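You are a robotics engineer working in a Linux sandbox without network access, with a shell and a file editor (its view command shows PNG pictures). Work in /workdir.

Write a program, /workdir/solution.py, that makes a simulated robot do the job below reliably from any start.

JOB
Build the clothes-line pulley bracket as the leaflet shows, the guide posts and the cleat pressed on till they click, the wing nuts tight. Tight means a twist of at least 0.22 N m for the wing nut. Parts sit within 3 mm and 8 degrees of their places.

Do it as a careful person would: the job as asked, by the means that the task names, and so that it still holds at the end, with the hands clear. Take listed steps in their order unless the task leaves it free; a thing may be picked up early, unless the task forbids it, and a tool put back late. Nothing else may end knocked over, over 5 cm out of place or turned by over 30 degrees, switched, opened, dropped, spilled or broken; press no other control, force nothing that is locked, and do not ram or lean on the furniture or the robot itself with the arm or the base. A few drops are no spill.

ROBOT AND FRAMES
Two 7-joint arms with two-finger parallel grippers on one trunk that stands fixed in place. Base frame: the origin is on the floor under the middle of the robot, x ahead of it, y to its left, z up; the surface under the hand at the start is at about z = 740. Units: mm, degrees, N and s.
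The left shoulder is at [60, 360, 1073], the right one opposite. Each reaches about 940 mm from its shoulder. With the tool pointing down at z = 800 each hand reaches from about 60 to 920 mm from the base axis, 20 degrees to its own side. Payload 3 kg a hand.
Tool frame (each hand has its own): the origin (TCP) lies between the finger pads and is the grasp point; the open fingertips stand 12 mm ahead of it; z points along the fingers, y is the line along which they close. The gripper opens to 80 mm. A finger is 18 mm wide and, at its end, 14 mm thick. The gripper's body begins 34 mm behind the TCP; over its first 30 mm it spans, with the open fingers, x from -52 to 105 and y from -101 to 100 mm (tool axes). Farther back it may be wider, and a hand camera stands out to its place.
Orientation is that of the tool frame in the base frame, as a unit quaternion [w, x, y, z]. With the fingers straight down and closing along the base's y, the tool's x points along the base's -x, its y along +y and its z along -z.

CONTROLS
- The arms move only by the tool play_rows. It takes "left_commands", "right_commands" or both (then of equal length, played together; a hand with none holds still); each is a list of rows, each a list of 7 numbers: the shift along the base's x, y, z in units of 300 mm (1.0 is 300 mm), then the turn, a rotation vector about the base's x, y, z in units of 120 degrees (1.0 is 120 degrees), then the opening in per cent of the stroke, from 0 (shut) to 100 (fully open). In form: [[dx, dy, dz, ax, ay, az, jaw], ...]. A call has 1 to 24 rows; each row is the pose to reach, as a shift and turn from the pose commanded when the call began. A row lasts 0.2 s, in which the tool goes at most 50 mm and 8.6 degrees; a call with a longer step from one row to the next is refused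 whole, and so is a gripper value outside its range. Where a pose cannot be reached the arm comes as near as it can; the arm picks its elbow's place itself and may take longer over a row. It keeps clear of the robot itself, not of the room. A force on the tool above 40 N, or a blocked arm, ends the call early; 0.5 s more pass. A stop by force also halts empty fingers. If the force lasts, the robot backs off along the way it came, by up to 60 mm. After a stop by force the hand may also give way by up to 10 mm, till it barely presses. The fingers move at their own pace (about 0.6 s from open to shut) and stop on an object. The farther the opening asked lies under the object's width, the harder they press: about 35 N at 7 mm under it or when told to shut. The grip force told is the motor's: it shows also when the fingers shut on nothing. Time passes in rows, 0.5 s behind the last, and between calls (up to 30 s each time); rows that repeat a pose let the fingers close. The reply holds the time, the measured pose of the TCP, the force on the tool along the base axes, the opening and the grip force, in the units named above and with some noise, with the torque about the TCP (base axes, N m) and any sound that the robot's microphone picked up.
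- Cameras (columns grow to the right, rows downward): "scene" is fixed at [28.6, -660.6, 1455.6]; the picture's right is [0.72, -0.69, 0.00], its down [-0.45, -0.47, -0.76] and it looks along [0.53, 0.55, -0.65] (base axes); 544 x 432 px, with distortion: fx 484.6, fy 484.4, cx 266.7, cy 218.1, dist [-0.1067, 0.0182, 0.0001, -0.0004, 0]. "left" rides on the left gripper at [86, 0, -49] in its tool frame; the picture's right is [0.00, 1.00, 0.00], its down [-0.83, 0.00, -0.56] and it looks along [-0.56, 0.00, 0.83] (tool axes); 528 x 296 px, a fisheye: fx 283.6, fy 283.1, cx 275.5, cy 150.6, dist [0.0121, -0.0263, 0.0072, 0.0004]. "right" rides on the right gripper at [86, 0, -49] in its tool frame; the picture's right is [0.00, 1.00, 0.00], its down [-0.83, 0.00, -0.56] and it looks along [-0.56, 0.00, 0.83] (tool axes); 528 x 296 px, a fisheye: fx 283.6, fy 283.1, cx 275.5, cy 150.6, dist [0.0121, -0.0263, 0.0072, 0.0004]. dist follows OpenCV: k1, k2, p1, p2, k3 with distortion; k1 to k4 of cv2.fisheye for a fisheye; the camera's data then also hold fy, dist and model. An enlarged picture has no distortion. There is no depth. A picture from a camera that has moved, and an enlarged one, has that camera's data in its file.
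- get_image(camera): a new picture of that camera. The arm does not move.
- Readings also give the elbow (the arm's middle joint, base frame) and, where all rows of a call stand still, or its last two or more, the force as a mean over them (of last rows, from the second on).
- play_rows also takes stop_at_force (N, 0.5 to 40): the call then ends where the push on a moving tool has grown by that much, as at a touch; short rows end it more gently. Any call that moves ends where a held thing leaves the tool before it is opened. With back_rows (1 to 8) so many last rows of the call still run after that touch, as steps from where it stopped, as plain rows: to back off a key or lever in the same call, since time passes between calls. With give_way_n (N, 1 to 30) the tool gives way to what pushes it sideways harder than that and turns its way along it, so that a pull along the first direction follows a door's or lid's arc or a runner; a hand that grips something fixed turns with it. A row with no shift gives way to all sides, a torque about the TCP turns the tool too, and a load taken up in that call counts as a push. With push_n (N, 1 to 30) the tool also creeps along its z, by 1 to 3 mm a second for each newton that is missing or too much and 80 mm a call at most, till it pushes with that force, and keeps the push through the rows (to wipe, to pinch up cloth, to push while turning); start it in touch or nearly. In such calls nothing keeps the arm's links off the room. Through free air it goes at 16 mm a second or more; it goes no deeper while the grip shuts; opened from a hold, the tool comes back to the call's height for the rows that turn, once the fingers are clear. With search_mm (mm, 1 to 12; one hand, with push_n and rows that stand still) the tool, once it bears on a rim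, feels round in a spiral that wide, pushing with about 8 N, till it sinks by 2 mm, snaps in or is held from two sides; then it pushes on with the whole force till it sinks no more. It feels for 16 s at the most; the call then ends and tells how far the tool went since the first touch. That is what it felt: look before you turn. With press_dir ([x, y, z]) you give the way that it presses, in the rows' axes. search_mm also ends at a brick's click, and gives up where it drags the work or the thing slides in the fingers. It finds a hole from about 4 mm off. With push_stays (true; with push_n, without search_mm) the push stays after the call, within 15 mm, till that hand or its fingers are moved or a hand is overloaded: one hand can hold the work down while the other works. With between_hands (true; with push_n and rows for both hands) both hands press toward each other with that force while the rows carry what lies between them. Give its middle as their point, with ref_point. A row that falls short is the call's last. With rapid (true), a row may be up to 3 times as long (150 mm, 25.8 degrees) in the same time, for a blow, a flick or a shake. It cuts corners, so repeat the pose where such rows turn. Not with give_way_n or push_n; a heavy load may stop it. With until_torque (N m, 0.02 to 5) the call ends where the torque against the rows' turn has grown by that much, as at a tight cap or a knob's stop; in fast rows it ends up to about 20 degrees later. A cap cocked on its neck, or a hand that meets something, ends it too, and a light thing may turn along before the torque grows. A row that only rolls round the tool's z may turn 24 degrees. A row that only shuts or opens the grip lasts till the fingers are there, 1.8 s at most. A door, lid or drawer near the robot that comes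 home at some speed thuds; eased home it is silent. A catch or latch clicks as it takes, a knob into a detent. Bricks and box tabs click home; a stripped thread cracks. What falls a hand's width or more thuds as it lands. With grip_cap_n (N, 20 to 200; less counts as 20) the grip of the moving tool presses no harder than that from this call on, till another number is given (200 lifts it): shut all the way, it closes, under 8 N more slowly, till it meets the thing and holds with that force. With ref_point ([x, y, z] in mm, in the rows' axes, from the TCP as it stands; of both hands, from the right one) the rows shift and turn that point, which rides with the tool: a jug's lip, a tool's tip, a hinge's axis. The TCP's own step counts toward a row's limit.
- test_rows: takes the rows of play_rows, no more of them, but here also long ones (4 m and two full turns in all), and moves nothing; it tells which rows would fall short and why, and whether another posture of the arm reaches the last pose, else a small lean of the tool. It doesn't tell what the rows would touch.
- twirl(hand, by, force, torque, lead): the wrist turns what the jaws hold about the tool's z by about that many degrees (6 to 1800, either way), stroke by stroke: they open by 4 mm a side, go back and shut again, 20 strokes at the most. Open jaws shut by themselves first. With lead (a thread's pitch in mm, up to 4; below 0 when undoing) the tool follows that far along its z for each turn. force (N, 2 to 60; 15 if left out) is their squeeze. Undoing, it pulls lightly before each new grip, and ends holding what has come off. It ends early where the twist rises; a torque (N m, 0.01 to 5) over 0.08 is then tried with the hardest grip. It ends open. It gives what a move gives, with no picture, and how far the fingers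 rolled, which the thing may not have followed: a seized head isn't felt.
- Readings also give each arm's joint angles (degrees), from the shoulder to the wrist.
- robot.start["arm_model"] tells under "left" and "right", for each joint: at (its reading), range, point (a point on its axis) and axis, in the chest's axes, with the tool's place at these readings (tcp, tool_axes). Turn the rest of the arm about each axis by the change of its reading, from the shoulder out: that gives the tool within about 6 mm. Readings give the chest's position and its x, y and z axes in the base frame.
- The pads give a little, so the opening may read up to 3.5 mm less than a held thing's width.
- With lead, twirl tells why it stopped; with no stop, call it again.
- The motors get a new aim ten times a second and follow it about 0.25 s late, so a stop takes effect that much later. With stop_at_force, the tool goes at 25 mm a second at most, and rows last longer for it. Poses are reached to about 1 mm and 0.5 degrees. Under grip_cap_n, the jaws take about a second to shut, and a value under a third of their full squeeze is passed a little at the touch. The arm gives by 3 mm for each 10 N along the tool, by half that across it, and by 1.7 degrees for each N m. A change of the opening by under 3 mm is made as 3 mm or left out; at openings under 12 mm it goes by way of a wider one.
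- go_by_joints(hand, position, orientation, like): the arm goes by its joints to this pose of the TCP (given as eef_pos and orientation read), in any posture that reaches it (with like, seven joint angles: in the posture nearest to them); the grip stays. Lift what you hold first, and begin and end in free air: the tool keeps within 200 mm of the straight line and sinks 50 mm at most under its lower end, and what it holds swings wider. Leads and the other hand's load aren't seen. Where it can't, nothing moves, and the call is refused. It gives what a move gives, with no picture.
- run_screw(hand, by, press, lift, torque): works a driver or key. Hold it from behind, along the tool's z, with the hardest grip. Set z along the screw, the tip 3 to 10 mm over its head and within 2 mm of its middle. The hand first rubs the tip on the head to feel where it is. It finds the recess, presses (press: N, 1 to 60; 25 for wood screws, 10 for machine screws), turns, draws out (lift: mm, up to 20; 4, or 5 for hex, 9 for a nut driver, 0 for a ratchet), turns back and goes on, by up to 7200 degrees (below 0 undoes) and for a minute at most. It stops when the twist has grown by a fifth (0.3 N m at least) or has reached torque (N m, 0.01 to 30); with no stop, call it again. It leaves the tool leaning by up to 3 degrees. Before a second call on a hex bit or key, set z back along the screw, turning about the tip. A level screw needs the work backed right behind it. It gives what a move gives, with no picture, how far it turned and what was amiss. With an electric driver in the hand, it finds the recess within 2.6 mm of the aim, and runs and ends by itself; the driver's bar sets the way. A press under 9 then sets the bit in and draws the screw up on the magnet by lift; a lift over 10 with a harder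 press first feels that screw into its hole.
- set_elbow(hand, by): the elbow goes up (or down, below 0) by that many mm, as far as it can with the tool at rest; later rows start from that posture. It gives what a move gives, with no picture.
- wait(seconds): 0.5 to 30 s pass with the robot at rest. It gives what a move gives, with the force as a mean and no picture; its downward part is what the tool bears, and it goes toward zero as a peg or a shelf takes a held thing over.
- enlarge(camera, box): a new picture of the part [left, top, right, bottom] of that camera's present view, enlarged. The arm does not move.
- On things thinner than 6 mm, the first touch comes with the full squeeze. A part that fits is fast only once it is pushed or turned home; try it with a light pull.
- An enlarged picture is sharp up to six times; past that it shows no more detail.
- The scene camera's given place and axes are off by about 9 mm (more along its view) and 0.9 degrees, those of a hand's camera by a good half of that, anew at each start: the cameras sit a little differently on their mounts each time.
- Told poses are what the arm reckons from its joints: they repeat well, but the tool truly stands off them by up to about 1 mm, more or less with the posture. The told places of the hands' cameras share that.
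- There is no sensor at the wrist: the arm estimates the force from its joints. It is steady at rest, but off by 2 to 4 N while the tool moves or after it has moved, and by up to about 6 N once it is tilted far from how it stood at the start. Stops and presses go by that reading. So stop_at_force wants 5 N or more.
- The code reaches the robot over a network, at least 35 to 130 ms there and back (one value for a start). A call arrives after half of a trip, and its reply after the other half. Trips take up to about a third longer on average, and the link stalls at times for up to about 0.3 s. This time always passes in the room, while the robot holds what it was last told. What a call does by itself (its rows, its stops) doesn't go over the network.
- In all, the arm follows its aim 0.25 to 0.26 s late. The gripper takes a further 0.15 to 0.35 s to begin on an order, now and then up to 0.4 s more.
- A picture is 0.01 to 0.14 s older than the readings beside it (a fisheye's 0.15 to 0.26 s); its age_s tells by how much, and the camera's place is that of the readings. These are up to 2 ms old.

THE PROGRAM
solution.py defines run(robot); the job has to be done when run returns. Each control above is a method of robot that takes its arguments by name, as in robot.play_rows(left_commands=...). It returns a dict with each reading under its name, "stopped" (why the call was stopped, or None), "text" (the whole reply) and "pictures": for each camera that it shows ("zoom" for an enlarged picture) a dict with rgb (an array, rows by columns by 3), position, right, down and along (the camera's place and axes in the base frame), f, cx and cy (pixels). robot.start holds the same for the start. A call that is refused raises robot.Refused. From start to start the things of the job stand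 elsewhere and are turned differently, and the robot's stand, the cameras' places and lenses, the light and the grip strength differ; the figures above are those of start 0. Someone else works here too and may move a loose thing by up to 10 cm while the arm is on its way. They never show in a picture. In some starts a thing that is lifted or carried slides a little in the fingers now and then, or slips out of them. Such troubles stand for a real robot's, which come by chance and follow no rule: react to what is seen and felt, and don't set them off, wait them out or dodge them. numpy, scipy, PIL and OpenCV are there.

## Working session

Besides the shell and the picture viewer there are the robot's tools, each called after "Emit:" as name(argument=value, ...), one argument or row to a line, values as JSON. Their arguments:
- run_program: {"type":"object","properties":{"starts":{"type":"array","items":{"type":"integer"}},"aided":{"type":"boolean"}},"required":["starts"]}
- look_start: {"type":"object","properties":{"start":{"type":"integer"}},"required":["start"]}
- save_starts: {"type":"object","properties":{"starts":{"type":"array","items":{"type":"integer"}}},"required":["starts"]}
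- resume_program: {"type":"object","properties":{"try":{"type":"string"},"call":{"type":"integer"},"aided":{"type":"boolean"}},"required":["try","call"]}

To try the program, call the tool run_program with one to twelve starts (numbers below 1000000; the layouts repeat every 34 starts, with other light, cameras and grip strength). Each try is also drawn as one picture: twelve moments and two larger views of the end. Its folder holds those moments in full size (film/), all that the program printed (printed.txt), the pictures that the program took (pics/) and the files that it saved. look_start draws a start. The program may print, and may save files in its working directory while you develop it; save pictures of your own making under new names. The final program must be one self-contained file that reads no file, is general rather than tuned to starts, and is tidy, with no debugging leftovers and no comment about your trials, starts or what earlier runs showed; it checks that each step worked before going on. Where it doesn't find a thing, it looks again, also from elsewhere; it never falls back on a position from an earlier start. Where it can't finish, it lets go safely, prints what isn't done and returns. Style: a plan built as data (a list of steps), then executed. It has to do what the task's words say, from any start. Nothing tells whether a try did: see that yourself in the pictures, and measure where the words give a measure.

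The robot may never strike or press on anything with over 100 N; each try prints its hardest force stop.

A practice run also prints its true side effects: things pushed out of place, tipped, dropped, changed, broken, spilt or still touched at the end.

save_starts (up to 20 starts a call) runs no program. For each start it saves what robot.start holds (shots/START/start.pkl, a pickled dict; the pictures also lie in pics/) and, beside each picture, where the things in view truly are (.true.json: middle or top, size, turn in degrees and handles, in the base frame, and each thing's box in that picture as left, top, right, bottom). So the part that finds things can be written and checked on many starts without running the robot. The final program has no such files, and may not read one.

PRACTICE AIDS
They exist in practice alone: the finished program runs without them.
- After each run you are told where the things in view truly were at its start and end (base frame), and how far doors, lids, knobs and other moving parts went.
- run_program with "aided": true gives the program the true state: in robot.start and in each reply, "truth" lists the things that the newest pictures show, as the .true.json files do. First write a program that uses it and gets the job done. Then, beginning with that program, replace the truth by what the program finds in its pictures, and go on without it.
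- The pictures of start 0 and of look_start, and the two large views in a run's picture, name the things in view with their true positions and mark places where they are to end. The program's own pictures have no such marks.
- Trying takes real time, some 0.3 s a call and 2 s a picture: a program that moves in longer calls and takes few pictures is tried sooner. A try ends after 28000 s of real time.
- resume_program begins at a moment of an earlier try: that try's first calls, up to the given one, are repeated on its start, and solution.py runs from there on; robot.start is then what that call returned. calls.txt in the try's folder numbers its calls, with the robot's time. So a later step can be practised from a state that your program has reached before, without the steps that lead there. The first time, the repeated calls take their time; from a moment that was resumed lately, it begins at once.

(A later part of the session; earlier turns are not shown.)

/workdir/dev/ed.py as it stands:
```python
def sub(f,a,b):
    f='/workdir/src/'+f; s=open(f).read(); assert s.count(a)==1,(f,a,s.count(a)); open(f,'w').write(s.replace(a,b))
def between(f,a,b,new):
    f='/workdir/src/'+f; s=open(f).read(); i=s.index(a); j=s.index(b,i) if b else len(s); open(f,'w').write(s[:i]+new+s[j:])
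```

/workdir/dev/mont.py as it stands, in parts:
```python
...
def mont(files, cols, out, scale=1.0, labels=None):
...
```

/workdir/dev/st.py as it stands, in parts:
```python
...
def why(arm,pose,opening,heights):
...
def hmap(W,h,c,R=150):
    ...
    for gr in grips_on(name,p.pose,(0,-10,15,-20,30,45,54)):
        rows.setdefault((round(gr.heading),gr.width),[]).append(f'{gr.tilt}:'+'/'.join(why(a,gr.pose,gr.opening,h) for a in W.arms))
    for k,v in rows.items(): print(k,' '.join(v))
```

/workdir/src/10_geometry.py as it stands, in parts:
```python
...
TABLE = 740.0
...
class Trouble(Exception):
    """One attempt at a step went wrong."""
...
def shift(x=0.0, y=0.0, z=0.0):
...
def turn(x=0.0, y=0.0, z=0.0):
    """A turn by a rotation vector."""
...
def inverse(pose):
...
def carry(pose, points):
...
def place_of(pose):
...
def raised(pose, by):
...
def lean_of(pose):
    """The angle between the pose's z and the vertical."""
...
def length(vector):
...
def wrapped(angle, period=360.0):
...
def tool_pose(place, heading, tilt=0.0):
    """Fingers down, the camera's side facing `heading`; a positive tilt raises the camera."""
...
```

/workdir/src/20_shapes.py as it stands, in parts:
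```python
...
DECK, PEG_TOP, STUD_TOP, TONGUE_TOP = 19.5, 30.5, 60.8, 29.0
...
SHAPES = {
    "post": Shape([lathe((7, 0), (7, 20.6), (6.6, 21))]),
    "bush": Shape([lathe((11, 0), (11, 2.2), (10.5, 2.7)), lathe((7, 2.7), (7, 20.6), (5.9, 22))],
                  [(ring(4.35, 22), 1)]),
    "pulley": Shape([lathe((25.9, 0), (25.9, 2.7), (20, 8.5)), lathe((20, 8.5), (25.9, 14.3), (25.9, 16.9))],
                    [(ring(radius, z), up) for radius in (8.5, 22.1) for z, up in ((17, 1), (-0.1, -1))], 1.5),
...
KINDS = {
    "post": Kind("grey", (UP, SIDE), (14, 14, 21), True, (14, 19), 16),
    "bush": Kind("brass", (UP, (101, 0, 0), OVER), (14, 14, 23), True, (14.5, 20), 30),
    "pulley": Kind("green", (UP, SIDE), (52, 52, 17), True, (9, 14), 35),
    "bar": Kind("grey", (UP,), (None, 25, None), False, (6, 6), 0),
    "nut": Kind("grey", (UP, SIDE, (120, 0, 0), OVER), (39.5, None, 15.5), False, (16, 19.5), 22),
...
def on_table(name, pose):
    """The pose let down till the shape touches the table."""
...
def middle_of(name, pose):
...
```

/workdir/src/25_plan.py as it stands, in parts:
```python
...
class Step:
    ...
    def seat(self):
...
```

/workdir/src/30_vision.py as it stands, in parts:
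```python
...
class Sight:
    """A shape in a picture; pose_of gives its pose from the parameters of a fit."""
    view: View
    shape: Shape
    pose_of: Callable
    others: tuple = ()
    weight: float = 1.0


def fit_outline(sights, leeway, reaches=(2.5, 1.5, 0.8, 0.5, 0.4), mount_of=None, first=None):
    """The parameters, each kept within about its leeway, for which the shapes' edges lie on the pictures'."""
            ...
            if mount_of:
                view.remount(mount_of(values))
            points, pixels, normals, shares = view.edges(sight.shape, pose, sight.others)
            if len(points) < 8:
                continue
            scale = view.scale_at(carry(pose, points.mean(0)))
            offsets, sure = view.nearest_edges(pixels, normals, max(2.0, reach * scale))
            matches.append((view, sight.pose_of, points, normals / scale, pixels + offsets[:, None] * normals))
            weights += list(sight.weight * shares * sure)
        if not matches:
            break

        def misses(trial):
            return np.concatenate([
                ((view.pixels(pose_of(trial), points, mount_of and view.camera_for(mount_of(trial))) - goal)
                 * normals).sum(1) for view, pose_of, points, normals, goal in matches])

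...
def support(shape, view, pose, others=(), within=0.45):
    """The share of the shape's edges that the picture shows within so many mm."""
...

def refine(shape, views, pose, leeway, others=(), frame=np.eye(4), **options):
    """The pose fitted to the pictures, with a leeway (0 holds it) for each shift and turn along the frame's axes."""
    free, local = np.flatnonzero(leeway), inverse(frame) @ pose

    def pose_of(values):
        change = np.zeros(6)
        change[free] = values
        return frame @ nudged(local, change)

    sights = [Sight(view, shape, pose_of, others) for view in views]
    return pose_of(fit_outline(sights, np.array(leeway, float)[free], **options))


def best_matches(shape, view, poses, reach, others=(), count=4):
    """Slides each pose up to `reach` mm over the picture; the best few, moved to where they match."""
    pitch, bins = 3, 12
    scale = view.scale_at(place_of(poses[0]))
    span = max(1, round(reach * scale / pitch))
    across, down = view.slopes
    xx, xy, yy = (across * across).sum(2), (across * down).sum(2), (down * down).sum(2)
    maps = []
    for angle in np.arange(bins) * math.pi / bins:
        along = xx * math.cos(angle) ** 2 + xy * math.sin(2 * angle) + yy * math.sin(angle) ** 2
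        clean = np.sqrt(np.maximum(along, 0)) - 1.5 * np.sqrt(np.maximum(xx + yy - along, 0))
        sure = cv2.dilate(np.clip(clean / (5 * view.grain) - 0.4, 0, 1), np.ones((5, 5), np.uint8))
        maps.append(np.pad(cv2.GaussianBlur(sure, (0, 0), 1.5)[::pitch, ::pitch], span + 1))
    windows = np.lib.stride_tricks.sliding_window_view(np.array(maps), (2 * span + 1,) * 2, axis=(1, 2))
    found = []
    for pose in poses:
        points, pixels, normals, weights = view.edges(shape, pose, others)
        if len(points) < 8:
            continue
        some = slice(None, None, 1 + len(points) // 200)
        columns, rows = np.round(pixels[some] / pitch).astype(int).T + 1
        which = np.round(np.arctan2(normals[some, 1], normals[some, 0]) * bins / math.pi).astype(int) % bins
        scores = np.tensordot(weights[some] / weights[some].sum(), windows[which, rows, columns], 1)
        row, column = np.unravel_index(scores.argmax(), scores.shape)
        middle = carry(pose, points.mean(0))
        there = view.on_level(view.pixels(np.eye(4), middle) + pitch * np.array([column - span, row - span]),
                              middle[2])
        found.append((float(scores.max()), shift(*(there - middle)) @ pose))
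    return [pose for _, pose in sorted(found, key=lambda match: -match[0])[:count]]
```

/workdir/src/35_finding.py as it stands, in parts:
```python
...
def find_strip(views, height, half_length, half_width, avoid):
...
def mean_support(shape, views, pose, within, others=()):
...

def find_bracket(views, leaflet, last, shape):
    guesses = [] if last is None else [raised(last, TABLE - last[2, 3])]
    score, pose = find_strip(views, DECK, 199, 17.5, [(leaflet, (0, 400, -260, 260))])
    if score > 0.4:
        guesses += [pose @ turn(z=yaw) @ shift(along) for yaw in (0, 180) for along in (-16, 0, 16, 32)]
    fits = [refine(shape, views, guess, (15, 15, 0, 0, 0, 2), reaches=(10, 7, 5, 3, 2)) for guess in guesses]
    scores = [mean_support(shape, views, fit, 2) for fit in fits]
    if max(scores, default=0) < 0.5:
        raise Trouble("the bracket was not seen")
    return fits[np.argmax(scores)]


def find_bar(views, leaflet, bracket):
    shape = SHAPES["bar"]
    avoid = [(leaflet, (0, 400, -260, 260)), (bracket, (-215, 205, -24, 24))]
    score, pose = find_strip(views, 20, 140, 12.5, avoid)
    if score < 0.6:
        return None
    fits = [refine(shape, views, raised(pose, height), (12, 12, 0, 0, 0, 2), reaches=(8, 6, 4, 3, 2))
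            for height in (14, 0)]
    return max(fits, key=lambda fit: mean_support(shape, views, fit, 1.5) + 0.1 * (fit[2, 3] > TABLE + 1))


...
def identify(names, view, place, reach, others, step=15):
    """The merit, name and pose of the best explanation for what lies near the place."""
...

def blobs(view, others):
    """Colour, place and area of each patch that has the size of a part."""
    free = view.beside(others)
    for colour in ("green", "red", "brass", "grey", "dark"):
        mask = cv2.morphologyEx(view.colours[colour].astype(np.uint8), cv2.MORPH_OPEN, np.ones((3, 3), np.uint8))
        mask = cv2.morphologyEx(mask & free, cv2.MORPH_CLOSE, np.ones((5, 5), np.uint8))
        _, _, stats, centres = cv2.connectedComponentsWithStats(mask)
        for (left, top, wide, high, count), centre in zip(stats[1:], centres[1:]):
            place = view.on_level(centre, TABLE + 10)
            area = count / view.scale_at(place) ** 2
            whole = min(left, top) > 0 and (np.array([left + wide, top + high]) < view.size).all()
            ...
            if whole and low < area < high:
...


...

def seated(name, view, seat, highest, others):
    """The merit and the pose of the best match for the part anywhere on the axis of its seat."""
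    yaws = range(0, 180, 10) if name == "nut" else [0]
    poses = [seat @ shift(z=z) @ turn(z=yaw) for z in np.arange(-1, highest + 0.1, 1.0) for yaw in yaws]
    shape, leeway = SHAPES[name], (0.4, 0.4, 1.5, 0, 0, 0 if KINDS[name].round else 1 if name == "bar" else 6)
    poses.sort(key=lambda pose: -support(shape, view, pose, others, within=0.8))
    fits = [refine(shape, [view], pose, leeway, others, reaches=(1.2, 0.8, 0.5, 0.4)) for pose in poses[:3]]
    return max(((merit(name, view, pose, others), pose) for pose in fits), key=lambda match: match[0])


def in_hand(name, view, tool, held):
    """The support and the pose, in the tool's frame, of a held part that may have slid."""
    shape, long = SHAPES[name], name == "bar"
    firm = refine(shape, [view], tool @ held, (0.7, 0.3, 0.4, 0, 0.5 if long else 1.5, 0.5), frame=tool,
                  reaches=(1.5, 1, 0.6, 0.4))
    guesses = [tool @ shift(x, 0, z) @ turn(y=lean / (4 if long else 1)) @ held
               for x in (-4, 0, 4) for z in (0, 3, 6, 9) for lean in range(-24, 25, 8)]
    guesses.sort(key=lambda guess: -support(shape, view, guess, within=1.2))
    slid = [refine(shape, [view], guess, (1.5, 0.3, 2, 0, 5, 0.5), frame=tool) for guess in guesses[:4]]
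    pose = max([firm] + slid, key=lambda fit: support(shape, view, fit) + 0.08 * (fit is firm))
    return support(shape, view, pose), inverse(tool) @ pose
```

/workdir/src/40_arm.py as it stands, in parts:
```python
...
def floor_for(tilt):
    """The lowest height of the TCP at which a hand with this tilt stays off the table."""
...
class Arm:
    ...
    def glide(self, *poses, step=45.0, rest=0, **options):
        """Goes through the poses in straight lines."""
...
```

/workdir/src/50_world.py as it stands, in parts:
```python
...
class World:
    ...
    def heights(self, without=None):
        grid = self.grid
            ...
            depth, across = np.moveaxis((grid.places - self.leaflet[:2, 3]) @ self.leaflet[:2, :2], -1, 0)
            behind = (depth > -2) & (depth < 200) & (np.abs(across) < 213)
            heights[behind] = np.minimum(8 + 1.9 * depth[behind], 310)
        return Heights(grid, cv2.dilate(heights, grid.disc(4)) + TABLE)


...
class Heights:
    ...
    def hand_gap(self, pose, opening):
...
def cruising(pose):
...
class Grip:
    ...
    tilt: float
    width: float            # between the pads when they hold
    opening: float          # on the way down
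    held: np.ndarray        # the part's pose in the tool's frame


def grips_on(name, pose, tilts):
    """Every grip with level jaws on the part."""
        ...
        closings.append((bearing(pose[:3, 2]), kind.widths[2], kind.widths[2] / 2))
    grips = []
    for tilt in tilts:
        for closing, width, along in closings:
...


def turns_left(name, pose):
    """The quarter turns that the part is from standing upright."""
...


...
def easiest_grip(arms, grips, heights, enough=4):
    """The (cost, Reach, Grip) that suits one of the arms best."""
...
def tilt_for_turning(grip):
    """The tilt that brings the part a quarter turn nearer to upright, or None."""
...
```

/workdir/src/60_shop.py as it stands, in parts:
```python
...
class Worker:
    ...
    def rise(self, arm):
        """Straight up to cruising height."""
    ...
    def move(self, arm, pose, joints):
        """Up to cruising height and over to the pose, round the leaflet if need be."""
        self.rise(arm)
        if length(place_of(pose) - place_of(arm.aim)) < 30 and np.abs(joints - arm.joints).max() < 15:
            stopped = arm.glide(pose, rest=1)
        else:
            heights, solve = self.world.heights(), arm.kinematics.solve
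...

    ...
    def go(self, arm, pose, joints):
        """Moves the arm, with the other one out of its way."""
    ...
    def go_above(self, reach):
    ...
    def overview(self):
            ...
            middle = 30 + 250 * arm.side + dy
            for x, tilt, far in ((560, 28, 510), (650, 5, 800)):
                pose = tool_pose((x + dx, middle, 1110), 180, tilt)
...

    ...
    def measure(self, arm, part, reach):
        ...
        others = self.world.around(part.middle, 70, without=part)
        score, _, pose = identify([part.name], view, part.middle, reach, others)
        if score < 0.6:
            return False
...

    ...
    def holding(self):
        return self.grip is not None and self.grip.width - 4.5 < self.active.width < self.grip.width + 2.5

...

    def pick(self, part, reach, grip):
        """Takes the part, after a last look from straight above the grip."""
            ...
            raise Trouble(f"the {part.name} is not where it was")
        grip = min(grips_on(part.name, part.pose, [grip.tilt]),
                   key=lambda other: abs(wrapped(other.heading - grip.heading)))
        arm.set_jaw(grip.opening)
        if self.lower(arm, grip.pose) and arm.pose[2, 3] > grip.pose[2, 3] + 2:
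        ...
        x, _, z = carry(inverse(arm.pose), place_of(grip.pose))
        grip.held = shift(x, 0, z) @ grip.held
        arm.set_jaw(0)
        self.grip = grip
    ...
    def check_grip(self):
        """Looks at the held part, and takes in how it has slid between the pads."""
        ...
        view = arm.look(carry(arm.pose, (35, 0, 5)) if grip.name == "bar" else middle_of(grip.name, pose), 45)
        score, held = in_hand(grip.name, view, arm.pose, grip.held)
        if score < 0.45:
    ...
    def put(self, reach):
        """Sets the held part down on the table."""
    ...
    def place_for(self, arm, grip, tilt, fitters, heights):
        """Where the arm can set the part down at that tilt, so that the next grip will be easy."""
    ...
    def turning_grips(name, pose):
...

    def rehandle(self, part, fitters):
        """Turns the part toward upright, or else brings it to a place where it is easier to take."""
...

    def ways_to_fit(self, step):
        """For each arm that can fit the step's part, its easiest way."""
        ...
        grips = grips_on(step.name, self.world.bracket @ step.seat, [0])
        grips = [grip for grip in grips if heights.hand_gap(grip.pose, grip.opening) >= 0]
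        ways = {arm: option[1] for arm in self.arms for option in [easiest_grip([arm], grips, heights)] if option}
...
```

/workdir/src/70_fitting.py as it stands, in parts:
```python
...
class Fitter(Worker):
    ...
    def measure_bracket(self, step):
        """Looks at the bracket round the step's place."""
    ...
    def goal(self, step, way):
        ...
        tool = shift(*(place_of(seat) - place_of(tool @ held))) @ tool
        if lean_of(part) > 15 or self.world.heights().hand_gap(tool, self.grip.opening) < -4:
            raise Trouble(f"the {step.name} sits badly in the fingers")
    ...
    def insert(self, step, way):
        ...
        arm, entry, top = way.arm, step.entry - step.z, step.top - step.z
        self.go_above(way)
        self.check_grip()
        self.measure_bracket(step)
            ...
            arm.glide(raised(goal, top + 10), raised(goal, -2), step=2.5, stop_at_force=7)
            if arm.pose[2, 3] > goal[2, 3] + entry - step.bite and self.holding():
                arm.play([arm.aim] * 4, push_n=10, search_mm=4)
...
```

```bash
cd /workdir/dev && python3 - <<'E'
from ed import *
f='30_vision.py'
between(f,"def refine(","def best_matches(",'''def refine(shape, views, pose, leeway, others=(), frame=None, **options):
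    """The pose fitted to the pictures, with a leeway (0 holds it) for each shift and turn, in the frame if given."""
    frame = shift(*place_of(pose)) if frame is None else frame
    free, local = np.flatnonzero(leeway), inverse(frame) @ pose

    def pose_of(values):
        change = np.zeros(6)
        change[free] = values
        return frame @ shift(*change[:3]) @ turn(*change[3:]) @ local

    sights = [Sight(view, shape, pose_of, others) for view in views]
    return pose_of(fit_outline(sights, np.array(leeway, float)[free], **options))


''')
sub(f,"    others: tuple = ()\n    weight: float = 1.0\n","    others: tuple = ()\n")
sub(f,"list(sight.weight * shares * sure)","list(shares * sure)")
f='35_finding.py'
between(f,"def in_hand(",None,'''def in_hand(name, view, tool, held):
    """The support and the pose, in the tool's frame, of a part that may have slid since it was taken."""
    shape, pads, leans = SHAPES[name], tool @ shift(z=3), 0.25 if name == "bar" else 1
    firm = refine(shape, [view], tool @ held, (0.2, 0.2, 0.1, 0, leans, 0.3), frame=pads, reaches=(1.2, 0.8, 0.5, 0.4))
    guesses = [pads @ shift(z=z) @ turn(y=lean * leans) @ shift(z=-3) @ held
               for z in np.arange(-1.5, 11, 1.5) for lean in range(-30, 31, 6)]
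    guesses.sort(key=lambda guess: -support(shape, view, guess, within=1.0))
    slid = [refine(shape, [view], guess, (0.1, 0.2, 2, 0, 5, 0.3), frame=pads, reaches=(1.5, 1, 0.6, 0.4))
            for guess in guesses[:4]]
    pose = max([firm] + slid, key=lambda fit: support(shape, view, fit) + 0.06 * (fit is firm))
    return support(shape, view, pose), inverse(tool) @ pose
''')
between(f,"def find_bracket(","def find_bar(",'''def find_bracket(views, leaflet, last, shape):
    def best_of(guesses):
        fits = [refine(shape, views, guess, (15, 15, 0, 0, 0, 2), reaches=(10, 7, 5, 3, 2)) for guess in guesses]
        return max(((mean_support(shape, views, fit, 2), fit) for fit in fits), key=lambda match: match[0])

    score, pose = (0, None) if last is None else best_of([raised(last, TABLE - last[2, 3])])
    if score < 0.7:
        _, strip = find_strip(views, DECK, 199, 17.5, [(leaflet, (0, 400, -260, 260))])
        score, pose = best_of([strip @ turn(z=yaw) @ shift(along) for yaw in (0, 180) for along in (-16, 0, 16, 32)])
    if score < 0.5:
        raise Trouble("the bracket was not seen")
    return pose


''')
sub(f,"def blobs(",'''def identify_bar(view, pose, reach, others):
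    """The support and pose of the keeper bar near that pose, on its blocks or on the table."""
    shape, flat = SHAPES["bar"], on_table("bar", pose)
    guesses = [raised(flat, height) @ turn(z=yaw) for height in (0, 14) for yaw in (-4, -2, 0, 2, 4)]
    fits = [refine(shape, [view], guess, (3, 3, 0, 0, 0, 2), others)
            for guess in best_matches(shape, view, guesses, reach, others, count=6)]
    return max(((support(shape, view, fit, others, 0.8), fit) for fit in fits), key=lambda match: match[0])


def blobs(''')
between(f,"def seated(","def in_hand(",'''def seated(name, view, seat, highest, others):
    """The support and the pose of the best match for the part anywhere on the axis of its seat."""
    shape, yaws = SHAPES[name], range(0, 180, 10) if name == "nut" else [0]
    poses = [seat @ shift(z=z) @ turn(z=yaw) for z in np.arange(-1, highest + 0.1, 1.0) for yaw in yaws]
    poses.sort(key=lambda pose: -support(shape, view, pose, others, within=0.8))
    leeway = (0.2, 0.2, 1.5, 0, 0, 0 if KINDS[name].round else 6)
    fits = [refine(shape, [view], pose, leeway, others, reaches=(1.2, 0.8, 0.5, 0.4)) for pose in poses[:3]]
    return max(((support(shape, view, fit, others), fit) for fit in fits), key=lambda match: match[0])


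''')
f='50_world.py'
sub(f,'''            behind = (depth > -2) & (depth < 200) & (np.abs(across) < 213)
            heights[behind] = np.minimum(8 + 1.9 * depth[behind], 310)
''','''            stand = np.abs(across) < 211
            deep = cv2.morphologyEx(self.clutter.astype(np.uint8), cv2.MORPH_OPEN, np.ones((50, 7), np.uint8))
            further = across[(deep > 0) & (depth > 40) & (np.abs(across) > 280)]
            for side in (-1, 1):
                stand |= side * across > np.min(side * further, where=side * further > 0, initial=np.inf) - 10
            behind = stand & (depth > -2) & (depth < 200)
            heights[behind] = np.minimum(8 + 1.9 * depth[behind], 310)
''')
sub(f,'''    width: float            # between the pads when they hold
''','''    widths: tuple           # the least and the most between the pads when they hold
''')
sub(f,'''    held: np.ndarray        # the part's pose in the tool's frame
''','''    held: np.ndarray        # the part's pose in the tool's frame
    taken: np.ndarray       # the same when the fingers shut
''')
between(f,"    grips = []\n    for tilt in tilts:","def turns_left(",'''    return [grip_at(name, pose, (0, 0, along), closing + side, tilt, (width - 4.5, width + 2.5), 15)
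            for tilt in tilts for closing, width, along in closings for side in (-90, 90)]


def rough_grips_on(name, pose, tilts):
    """Tight grips from every side, good enough for carrying the part out of a corner."""
    middle = carry(inverse(pose), middle_of(name, pose))
    grips = [grip_at(name, pose, middle, heading, tilt, (1.5, 60), 8) for tilt in tilts for heading in range(0, 360, 15)]
    return [grip for grip in grips if grip.opening < 75]


def grip_at(name, pose, point, heading, tilt, widths, slack):
    tool = tool_pose(carry(pose, point), heading, tilt) @ shift(z=-3)
    tool = raised(tool, max(0.0, floor_for(tilt) - tool[2, 3]))
    held = inverse(tool) @ pose
    corners = carry(held, SHAPES[name].corners)
    return Grip(name, tool, wrapped(heading), tilt, widths, 2 * np.abs(corners[:, 1]).max() + slack, held, held)


''')
f='60_shop.py'
sub(f,"((560, 28, 510), (650, 5, 800))","((530, 28, 480), (640, 5, 790))")
sub(f,'''        score, _, pose = identify([part.name], view, part.middle, reach, others)
''','''        if part.name == "bar":
            score, pose = identify_bar(view, part.pose, reach, others)
        else:
            score, _, pose = identify([part.name], view, part.middle, reach, others)
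''')
sub(f,"self.grip.width - 4.5 < self.active.width < self.grip.width + 2.5","self.grip.widths[0] < self.active.width < self.grip.widths[1]")
sub(f,'''        grip = min(grips_on(part.name, part.pose, [grip.tilt]),
                   key=lambda other: abs(wrapped(other.heading - grip.heading)))
''','''        grip = min(family(part.name, part.pose, [grip.tilt]), key=lambda other: abs(wrapped(other.heading - grip.heading)))
''')
sub(f,"    def pick(self, part, reach, grip):","    def pick(self, part, reach, grip, family=grips_on):")
sub(f,"        grip.held = shift(x, 0, z) @ grip.held\n","        grip.held = grip.taken = shift(x, 0, z) @ grip.held\n")
sub(f,"view, arm.pose, grip.held)","view, arm.pose, grip.taken)")
between(f,"    def rehandle(","    def ways_to_fit(",'''    def shift_part(self, part, fitters, family, grips, turning=False):
        """Takes the part with one of the grips and sets it down in the open; None if no hand can."""
        heights, plans = self.world.heights(without=part), []
        for arm in self.arms:
            taking = easiest_grip([arm], grips, heights)
            if taking:
                grip = taking[2]
                leaving = self.place_for(arm, grip, tilt_for_turning(grip) if turning else grip.tilt, fitters, heights)
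                if leaving:
                    cost = sum(option[0] + option[1].strain for option in (taking, leaving))
                    plans.append((cost + 10 * (arm is not self.active), taking[1], grip, leaving[1]))
        if not plans:
            return None
        _, taking, grip, leaving = min(plans, key=lambda plan: plan[0])
        self.pick(part, taking, grip, family)
        return self.put(leaving)

    def carry_clear(self, part, fitters):
        for family in (grips_on, rough_grips_on):
            moved = self.shift_part(part, fitters, family, family(part.name, part.pose, (0, -10, 15, -20, 30, 45, 54)))
            if moved:
                return moved
        return None

    def rehandle(self, part, fitters):
        """Turns the part toward upright, or brings it into the open, or else clears a neighbour away."""
        turning = self.turning_grips(part.name, part.pose) if turns_left(part.name, part.pose) else []
        moved = self.shift_part(part, fitters, grips_on, turning, turning=True) or self.carry_clear(part, fitters)
        if moved:
            return moved
        for other in sorted(self.world.loose, key=lambda other: length(other.middle - part.middle)):
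            if other is not part and length(other.middle - part.middle) < 90 and self.carry_clear(other, self.arms):
                return part
        raise Trouble(f"no hand can take the {part.name}")

''')
sub(f,"grips = [grip for grip in grips if heights.hand_gap(grip.pose, grip.opening) >= 0]","grips = [grip for grip in grips if heights.hand_gap(grip.pose, grip.opening + 10) >= 0] or grips")
f='70_fitting.py'
sub(f,"        if lean_of(part) > 15 or self.world.heights().hand_gap(tool, self.grip.opening) < -4:","        if lean_of(part) > 15 or lean_of(part) > 3 and self.world.heights().hand_gap(tool, self.grip.opening) < -2:")
between(f,"        self.go_above(way)\n        self.check_grip()","            if arm.pose[2, 3] > goal",'''        aside = np.eye(4)
        if step.name == "bar":
            across = self.world.bracket[:3, 1]
            aside = shift(*(-45 * np.sign(across[0]) * across))
        self.go(arm, aside @ cruising(way.pose), way.above)
        for _ in range(3):
            self.check_grip()
            self.measure_bracket(step)
            if arm.glide(aside @ raised(self.goal(step, way), top + 16), rest=1):
                raise Trouble(f"the {step.name} met something on its way")
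            self.measure_bracket(step)
            arm.glide(raised(self.goal(step, way), top + 12), step=15, rest=1)
            self.check_grip()
            goal = self.goal(step, way)
            arm.glide(raised(goal, top + 8), raised(goal, -2), step=2.7, stop_at_force=7)
''')
sub(f,"                return\n            self.rise(arm)\n","                return\n            self.rise(arm)\n            arm.glide(aside @ arm.aim, rest=1)\n")
E
cat >> st.py <<'E'
    for fam in (rough_grips_on,):
        gs=fam(name,p.pose,(0,-10,15,-20,30,45,54)); print([(a.hand[0],round(gr.heading),gr.tilt,round(gr.opening)) for gr in gs for a in W.arms if why(a,gr.pose,gr.opening,h)=='OK'])
    ims=globals().get('ims',[])+[hmap(W,h,p.middle[:2]*(1,1)-(0,100 if name=='cleat' else 0),250 if name=='cleat' else 150)]
  mont(ims,2,'/workdir/a.png',.7)
E
sed -i 's/gr.width)/gr.widths[1])/; s/    for k,v in rows.items(): print(k,. ..join(v))/    pass/' st.py; python3 st.py
```

```text
(843.7,-291.5,747.5|yaw114.8 lean90.0 to25) [('cleat', array([0., 0., 0.]))]
[('r', -105, -10, 63), ('r', -120, -20, 68), ('r', -105, -20, 63), ('r', 45, 45, 69), ('r', 60, 45, 68), ('r', 75, 45, 63), ('r', 45, 54, 69), ('r', 60, 54, 68), ('r', 75, 54, 63)]
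(702.2,27.3,751.2|yaw6.7 lean101.0 to-83) [('bush', array([0., 0., 0.])), ('nut', array([  4., -35.,  -1.]))]
[('l', -60, 15, 37), ('r', -60, 15, 37), ('l', 120, -20, 37), ('r', 120, -20, 37), ('l', -75, 30, 33), ('r', -75, 30, 33), ('l', -60, 30, 37), ('r', -60, 30, 37)]
```

View /workdir/a.png

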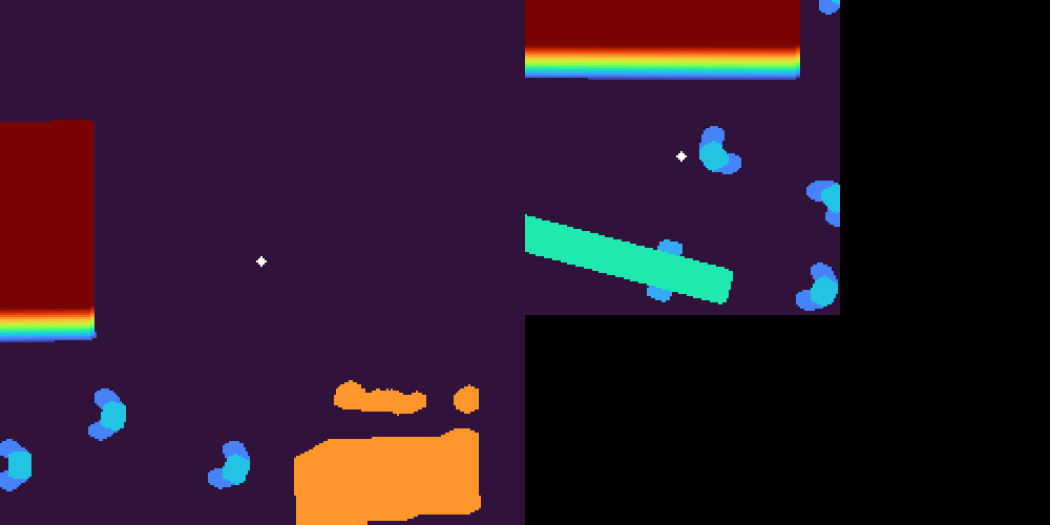

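```bash
cd /workdir; ls; ls src dev; wc -l src/*; ls runs | tail -30
```

```text
__pycache__
a.png
dev
pics
runs
shots
solution.py
src
start0
dev:
Q11.pkl
a.png
b.png
ba.py
ba2.py
ba3.py
base0.py
c1.py
c2.py
c3.py
cal0L.npy
cal11.pkl
cal8.pkl
ed.py
exp1.py
exp2.py
exp3.py
exp4.py
exp5.py
f1.py
f2.py
f3.py
k1.py
k2.py
kin0.py
leaf.png
lg.py
lib.py
lib0.py
log.py
m1.py
m2.py
meas.py
mk.sh
mont.py
o1.py
pf.py
r11.py
scenes0.png
scenes1.png
scenes2.png
show.py
st.py
t1.py
t2.py
t3.py
trace.py
truth.py

src:
10_geometry.py
20_shapes.py
25_plan.py
30_vision.py
35_finding.py
40_arm.py
50_world.py
60_shop.py
70_fitting.py
  161 src/10_geometry.py
  155 src/20_shapes.py
   35 src/25_plan.py
  205 src/30_vision.py
  239 src/35_finding.py
  151 src/40_arm.py
  239 src/50_world.py
  312 src/60_shop.py
  136 src/70_fitting.py
 1633 total
003_start14
004_start0
005_start14
006_start0
007_start0
008_start0
008_start11
008_start12
008_start14
008_start15
008_start2
008_start3
008_start9
009_start0
009_start3
010_start3
011_start0
011_start12
011_start15
011_start2
011_start3
012_start0
012_start12
012_start15
012_start3
```

```bash
cd /workdir; cat src/10_geometry* src/20_shapes* src/25_plan*
```

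```text
import math
from dataclasses import dataclass
from functools import cached_property, lru_cache
from typing import Callable

import cv2
import numpy as np
from scipy.optimize import least_squares
from scipy.spatial import ConvexHull
from scipy.spatial.transform import Rotation

TABLE = 740.0
EX, EY, EZ = np.eye(3)


class Trouble(Exception):
    """One attempt at a step went wrong."""


# ---------------------------------------------------------------- poses (4 x 4, mm and degrees)

def shift(x=0.0, y=0.0, z=0.0):
    pose = np.eye(4)
    pose[:3, 3] = x, y, z
    return pose


def turn(x=0.0, y=0.0, z=0.0):
    """A turn by a rotation vector."""
    pose = np.eye(4)
    pose[:3, :3] = cv2.Rodrigues(np.radians([x, y, z]))[0]
    return pose


def inverse(pose):
    back = np.eye(4)
    back[:3, :3] = pose[:3, :3].T
    back[:3, 3] = -pose[:3, :3].T @ pose[:3, 3]
    return back


def carry(pose, points):
    return np.asarray(points, float) @ pose[:3, :3].T + pose[:3, 3]


def place_of(pose):
    return pose[:3, 3].copy()


def moved_to(pose, place):
    return shift(*(place - place_of(pose))) @ pose


def raised(pose, by):
    return shift(z=by) @ pose


def apart(one, other):
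    """The level distance between two poses."""
    return length(one[:2, 3] - other[:2, 3])


def lean_of(pose):
    """The angle between the pose's z and the vertical."""
    return math.degrees(math.acos(np.clip(pose[2, 2], -1, 1)))


def turn_between(old, new):
    return Rotation.from_matrix(new[:3, :3] @ old[:3, :3].T).as_rotvec(degrees=True)


def nudged(pose, change):
    """The pose shifted by change[:3] and turned about its own origin by change[3:6]."""
    return moved_to(turn(*change[3:6]) @ pose, place_of(pose) + change[:3])


def length(vector):
    return float(np.linalg.norm(vector))


def bearing(vector):
    return math.degrees(math.atan2(vector[1], vector[0]))


def toward(angle):
    return np.array([math.cos(math.radians(angle)), math.sin(math.radians(angle)), 0.0])


def wrapped(angle, period=360.0):
    return (angle + period / 2) % period - period / 2


def tool_pose(place, heading, tilt=0.0):
    """Fingers down, the camera's side facing `heading`; a positive tilt raises the camera."""
    return shift(*place) @ turn(z=heading) @ turn(y=-tilt) @ np.diag([1.0, -1.0, -1.0, 1.0])


# ---------------------------------------------------------------- arm kinematics

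class Kinematics:
    def __init__(self, model, chest):
        self.zero = np.array(model["at"], float)
        self.low, self.high = np.array(model["range"], float).T
        self.points = carry(chest, model["point"])
        axes = np.array(model["axis"], float) @ chest[:3, :3].T
        self.axes = axes / np.linalg.norm(axes, axis=1, keepdims=True)
        tool = shift(*model["tcp"])
        tool[:3, :3] = Rotation.from_matrix(np.array(model["tool_axes"]).T).as_matrix()
        self.tool = chest @ tool
        self.shoulder = self.points[0]

    def forward(self, joints):
        """The tool's pose, and each joint's place and axis."""
        turns = Rotation.from_rotvec(self.axes * (joints - self.zero)[:, None], degrees=True).as_matrix()
        steps = np.tile(np.eye(4), (7, 1, 1))
        steps[:, :3, :3] = turns
        steps[:, :3, 3] = self.points - np.einsum("ijk,ik->ij", turns, self.points)
        for index in range(1, 7):
            steps[index] = steps[index - 1] @ steps[index]
        points = np.einsum("ijk,ik->ij", steps[:, :3, :3], self.points) + steps[:, :3, 3]
        return steps[6] @ self.tool, points, np.einsum("ijk,ik->ij", steps[:, :3, :3], self.axes)

    def solve(self, pose, seed, relax=True):
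        """Joint angles for the pose, starting from seed; None when it is out of reach."""
        joints = np.array(seed, float)
        middle, half = (self.high + self.low) / 2, (self.high - self.low) / 2
        for count in range(30):
            tool, points, axes = self.forward(joints)
            error = np.r_[(pose[:3, 3] - tool[:3, 3]) / 200, np.radians(turn_between(tool, pose))]
            relaxing = relax and count < 14
            if length(error) < 1e-3 and not relaxing:
                return joints
            jacobian = np.vstack([np.cross(axes, tool[:3, 3] - points).T / 200, axes.T])
            back = jacobian.T @ np.linalg.inv(jacobian @ jacobian.T + 1e-3 * np.eye(6))
            change = back @ error
            if relaxing:
                used = (joints - middle) / half
                pull = -0.8 * used ** 5
                pull[[2, 4]] -= used[[2, 4]] * (0.5, 0.1)
                change += pull - back @ (jacobian @ pull)
            change *= min(1.0, 0.5 / max(np.abs(change).max(), 1e-9))
            joints = np.clip(joints + np.degrees(change), self.low + 7, self.high - 7)
        return None

    def strain(self, joints):
        """Small for an easy posture: far from the limits, elbow up and not stretched."""
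        margin = np.minimum(joints - self.low, self.high - joints)
        stretch = max(0.0, 60 - joints[3]) + max(0.0, 20 - abs(joints[5]))
        return float(np.maximum(0, 30 - margin).sum() + stretch + 0.5 * abs(joints[2]) + 0.1 * abs(joints[4]))

    def posture(self, pose):
        """The easiest joint angles for the pose, or None."""
        wrist = place_of(pose) - 207 * pose[:3, 2]
        if length(wrist - self.shoulder) > 800:
            return None
        sense = np.sign(self.axes[0, 2])
        swing = bearing(wrist - self.shoulder)
        roll = sense * (swing + 180 - bearing(pose[:3, 0]))
        rolls = [r for r in (wrapped(roll) - 360, wrapped(roll)) if self.low[6] - 60 < r < self.high[6] + 60]
        found = [self.solve(pose, [sense * swing, 35, 0, 105, 0, 50, r]) for r in rolls]
        return min((joints for joints in found if joints is not None), key=self.strain, default=None)


# ---------------------------------------------------------------- shapes

def box(xs, ys, zs):
    return np.array([(x, y, z) for x in xs for y in ys for z in zs], float)


def ring(radius, z, x=0.0, sides=32):
    angles = np.arange(sides) * 2 * math.pi / sides
    return np.c_[x + radius * np.cos(angles), radius * np.sin(angles), np.full(sides, float(z))]


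def arc(radius):
    return [radius * toward(angle)[:2] for angle in np.linspace(0, 90, 5)]


def lathe(*profile, x=0.0, sides=32):
    return np.vstack([ring(radius, z, x, sides) for radius, z in profile])


def slab(outline, thickness):
    return np.array([(x, side * thickness / 2, z) for x, z in outline for side in (-1, 1)], float)


class Shape:
    """Convex pieces and the mouths of their holes, as points along every edge."""

    def __init__(self, pieces, mouths=(), spacing=1.0):
        self.pieces = pieces
        self.corners = np.vstack(pieces)
        self.faces = []
        rows = []
        for index, corners in enumerate(pieces):
            hull = ConvexHull(corners)
            self.faces.append(np.unique(hull.equations.round(5), axis=0))
            for face, neighbours in enumerate(hull.neighbors):
                for other in neighbours[neighbours > face]:
                    sides = hull.equations[[face, other], :3]
                    if sides[0] @ sides[1] < 0.9999:
                        ends = corners[np.intersect1d(hull.simplices[face], hull.simplices[other])]
                        rows += self._along(*ends, sides, index, sides[0] @ sides[1] < 0.5, spacing)
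        for loop, up in mouths:
            for start, end in zip(loop, np.roll(loop, 1, axis=0)):
                rows += self._along(start, end, [up * EZ, up * EZ], -1, True, spacing)
        points, tangents, sides, owners, sharp, weights = (np.array(column) for column in zip(*rows))
        keep = np.ones(len(points), bool)
        for index, faces in enumerate(self.faces):
            buried = (points @ faces[:, :3].T + faces[:, 3]).max(1) < 0.05
            keep &= ~buried | (owners == index) | (owners < 0)
        self.points, self.tangents, self.sides = points[keep], tangents[keep], sides[keep]
        self.sharp, self.weights = sharp[keep], weights[keep]

    @staticmethod
    def _along(start, end, sides, owner, sharp, spacing):
        span = length(end - start)
        count = max(1, round(span / spacing))
        return [(start + (end - start) * (k + 0.5) / count, (end - start) / span, sides, owner, sharp,
                 span / count / spacing) for k in range(count)]

    def hides(self, points, eye):
        hidden = np.zeros(len(points), bool)
        for faces in self.faces:
            depth = points @ faces[:, :3].T + faces[:, 3] + 0.1
            rate = (eye - points) @ faces[:, :3].T
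            crossing = -depth / np.where(np.abs(rate) < 1e-9, 1e-9, rate)
            enters = np.where(rate < 0, crossing, 0).max(1)
            hidden |= np.maximum(enters, 0) < np.where(rate >= 0, crossing, 1).min(1)
        return hidden

    def edges(self, eye):
        """Points, tangents and weights of the edges seen from `eye`; creases count less than outlines."""
        facing = np.einsum("ijk,ik->ij", self.sides, eye - self.points) > 0
        outline = facing[:, 0] != facing[:, 1]
        seen = np.flatnonzero(outline | (facing[:, 0] & self.sharp))
        seen = seen[~self.hides(self.points[seen], eye)]
        return self.points[seen], self.tangents[seen], self.weights[seen] * np.where(outline[seen], 1.0, 0.4)


# The bracket's frame: origin on the table under the middle peg, x toward the free end.
DECK, PEG_TOP, STUD_TOP, TONGUE_TOP = 19.5, 30.5, 60.8, 29.0
PEGS, STUDS, TONGUE = (-80.0, 0.0, 80.0), (-120.0, -40.0, 40.0, 120.0), 176.0
WING = [(7, 1.9), (10.4, 1.9), (19.7, 13.3), (19.7, 17), (18.3, 20.2), (16.5, 21), (12.8, 21), (7, 11.6)]
TONGUE_SIDE = [(3.5, DECK), (3.5, TONGUE_TOP - 2), (2.4, TONGUE_TOP)]
HORN = [(12, 16), (27.6, 22.2), (27.6, 25.5)]


def mirrored(outline):
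    return [(-x, z) for x, z in outline]


SHAPES = {
    "post": Shape([lathe((7, 0), (7, 20.6), (6.6, 21))]),
    "bush": Shape([lathe((11, 0), (11, 2.2), (10.5, 2.7)), lathe((7, 2.7), (7, 20.6), (5.9, 22))],
                  [(ring(4.35, 22), 1)]),
    "pulley": Shape([lathe((25.9, 0), (25.9, 2.7), (20, 8.5)), lathe((20, 8.5), (25.9, 14.3), (25.9, 16.9))],
                    [(ring(radius, z), up) for radius in (8.5, 22.1) for z, up in ((17, 1), (-0.1, -1))], 1.5),
    "bar": Shape([box((-140, 140), (-12.5, 12.5), (0, 8))], [(ring(4.65, 8, x, 16), 1) for x in STUDS], 1.5),
    "nut": Shape([lathe((8.4, 0), (8.4, 10.3), (7.6, 11.1)), slab(WING, 3.7), slab(mirrored(WING), 3.7)],
                 [(ring(4.1, 11.1), 1), (ring(5.1, 0), -1)]),
    "cleat": Shape([box((-12.5, 12.5), (-7.5, 7.5), (0, 16)), slab(HORN + mirrored(HORN), 12.8)]),
    "bracket": Shape([
        np.vstack([box((-195, 195), (-16 - out, 16 + out), (1.6 - up, DECK - 1.7 + up)) for out, up in arc(1.6)]),
        box((195, 198), (-17, 17), (0.5, DECK - 0.5)),
        box((-200, -195), (-50, 50), (0, 62)),
        slab([(-195, DECK), (-172, DECK), (-195, 47)], 4),
        shift(TONGUE)[:3, 3] + slab(TONGUE_SIDE + mirrored(TONGUE_SIDE), 16),
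        *[lathe((3.5, DECK), (3.5, PEG_TOP - 1), (2.45, PEG_TOP), x=x, sides=16) for x in PEGS],
        *[lathe((3.95, DECK), (3.95, STUD_TOP - 1.45), (3, STUD_TOP), x=x, sides=16) for x in STUDS],
    ], spacing=1.5),
    "rest": Shape([box((x - 6, x + 6), (-24, 24), (0, 14)) for x in (-80, 80)], spacing=5),
    "leaflet": Shape([slab([(0, 0), (0, 2), (160, 300), (163, 299), (4, 0)], 417)], spacing=6),
}


@dataclass(frozen=True)
class Kind:
    """A sort of loose part; its frame is the one that it has when fitted, z up from its foot."""
    colour: str
    rests: tuple            # turns from upright in which it can lie still
    widths: tuple           # between the pads along its x, y and z; None where it cannot be gripped
    round: bool
    waists: tuple           # where along z the pads take it: upright, and lying
    steady: float           # it rights itself when let go at this lean


UP, SIDE, OVER = (0, 0, 0), (90, 0, 0), (180, 0, 0)
KINDS = {
    "post": Kind("grey", (UP, SIDE), (14, 14, 21), True, (14, 19), 16),
    "bush": Kind("brass", (UP, (101, 0, 0), OVER), (14, 14, 23), True, (14.5, 20), 30),
    "pulley": Kind("green", (UP, SIDE), (52, 52, 17), True, (9, 14), 35),
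    "bar": Kind("grey", (UP,), (None, 25, None), False, (6, 6), 0),
    "nut": Kind("grey", (UP, SIDE, (120, 0, 0), OVER), (39.5, None, 15.5), False, (16, 19.5), 22),
    "cleat": Kind("red", (UP, SIDE, OVER), (55, None, 25.5), False, (25, 25), 15),
}


def on_table(name, pose):
    """The pose let down till the shape touches the table."""
    return raised(pose, TABLE - carry(pose, SHAPES[name].corners)[:, 2].min())


def middle_of(name, pose):
    return carry(pose, (SHAPES[name].corners.min(0) + SHAPES[name].corners.max(0)) / 2)


def resting_poses(name, place, step):
    """Every way in which the part can lie with its middle over the place."""
    kind, poses = KINDS[name], []
    for rest in kind.rests:
        span = 360 if rest not in (UP, OVER) else step if kind.round else 180
        for yaw in range(0, span, step):
            pose = turn(z=yaw) @ turn(*rest)
            poses.append(on_table(name, shift(*(place - middle_of(name, pose))) @ pose))
    return poses


# ---------------------------------------------------------------- the plan

@dataclass(frozen=True)
class Step:
    name: str
    x: float            # along the bracket
    z: float            # height of the part's foot when it is home
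    top: float          # height of what it has to pass over
    entry: float        # height at which it meets what holds it
    bite: float         # it is surely on when it has sunk this much further
    finish: str
    yaw: float = 0.0

    @property
    def seat(self):
        return shift(self.x, 0, self.z) @ turn(z=self.yaw)


PLAN = [
    *[Step("post", x, DECK, PEG_TOP, PEG_TOP, 4, "press") for x in PEGS],
    *[Step("bush", x, DECK, STUD_TOP, STUD_TOP, 5, "lay") for x in STUDS],
    *[Step("pulley", x, DECK + 2.7, STUD_TOP, DECK + 22, 5, "lay") for x in STUDS],
    Step("bar", 0, DECK + 22, STUD_TOP, STUD_TOP, 5, "lay"),
    *[Step("nut", x, DECK + 30, STUD_TOP, STUD_TOP, 0.5, "tighten") for x in STUDS],
    Step("cleat", TONGUE, DECK, TONGUE_TOP, TONGUE_TOP, 4, "press", 90),
]


@lru_cache(maxsize=2)
def assembly(steps):
    """The bracket with these steps done; nuts are left out, as their wings may stand any way."""
    fitted = [carry(step.seat, piece) for step in steps if step.name != "nut" for piece in SHAPES[step.name].pieces]
    return Shape(SHAPES["bracket"].pieces + fitted, spacing=1.5)
```

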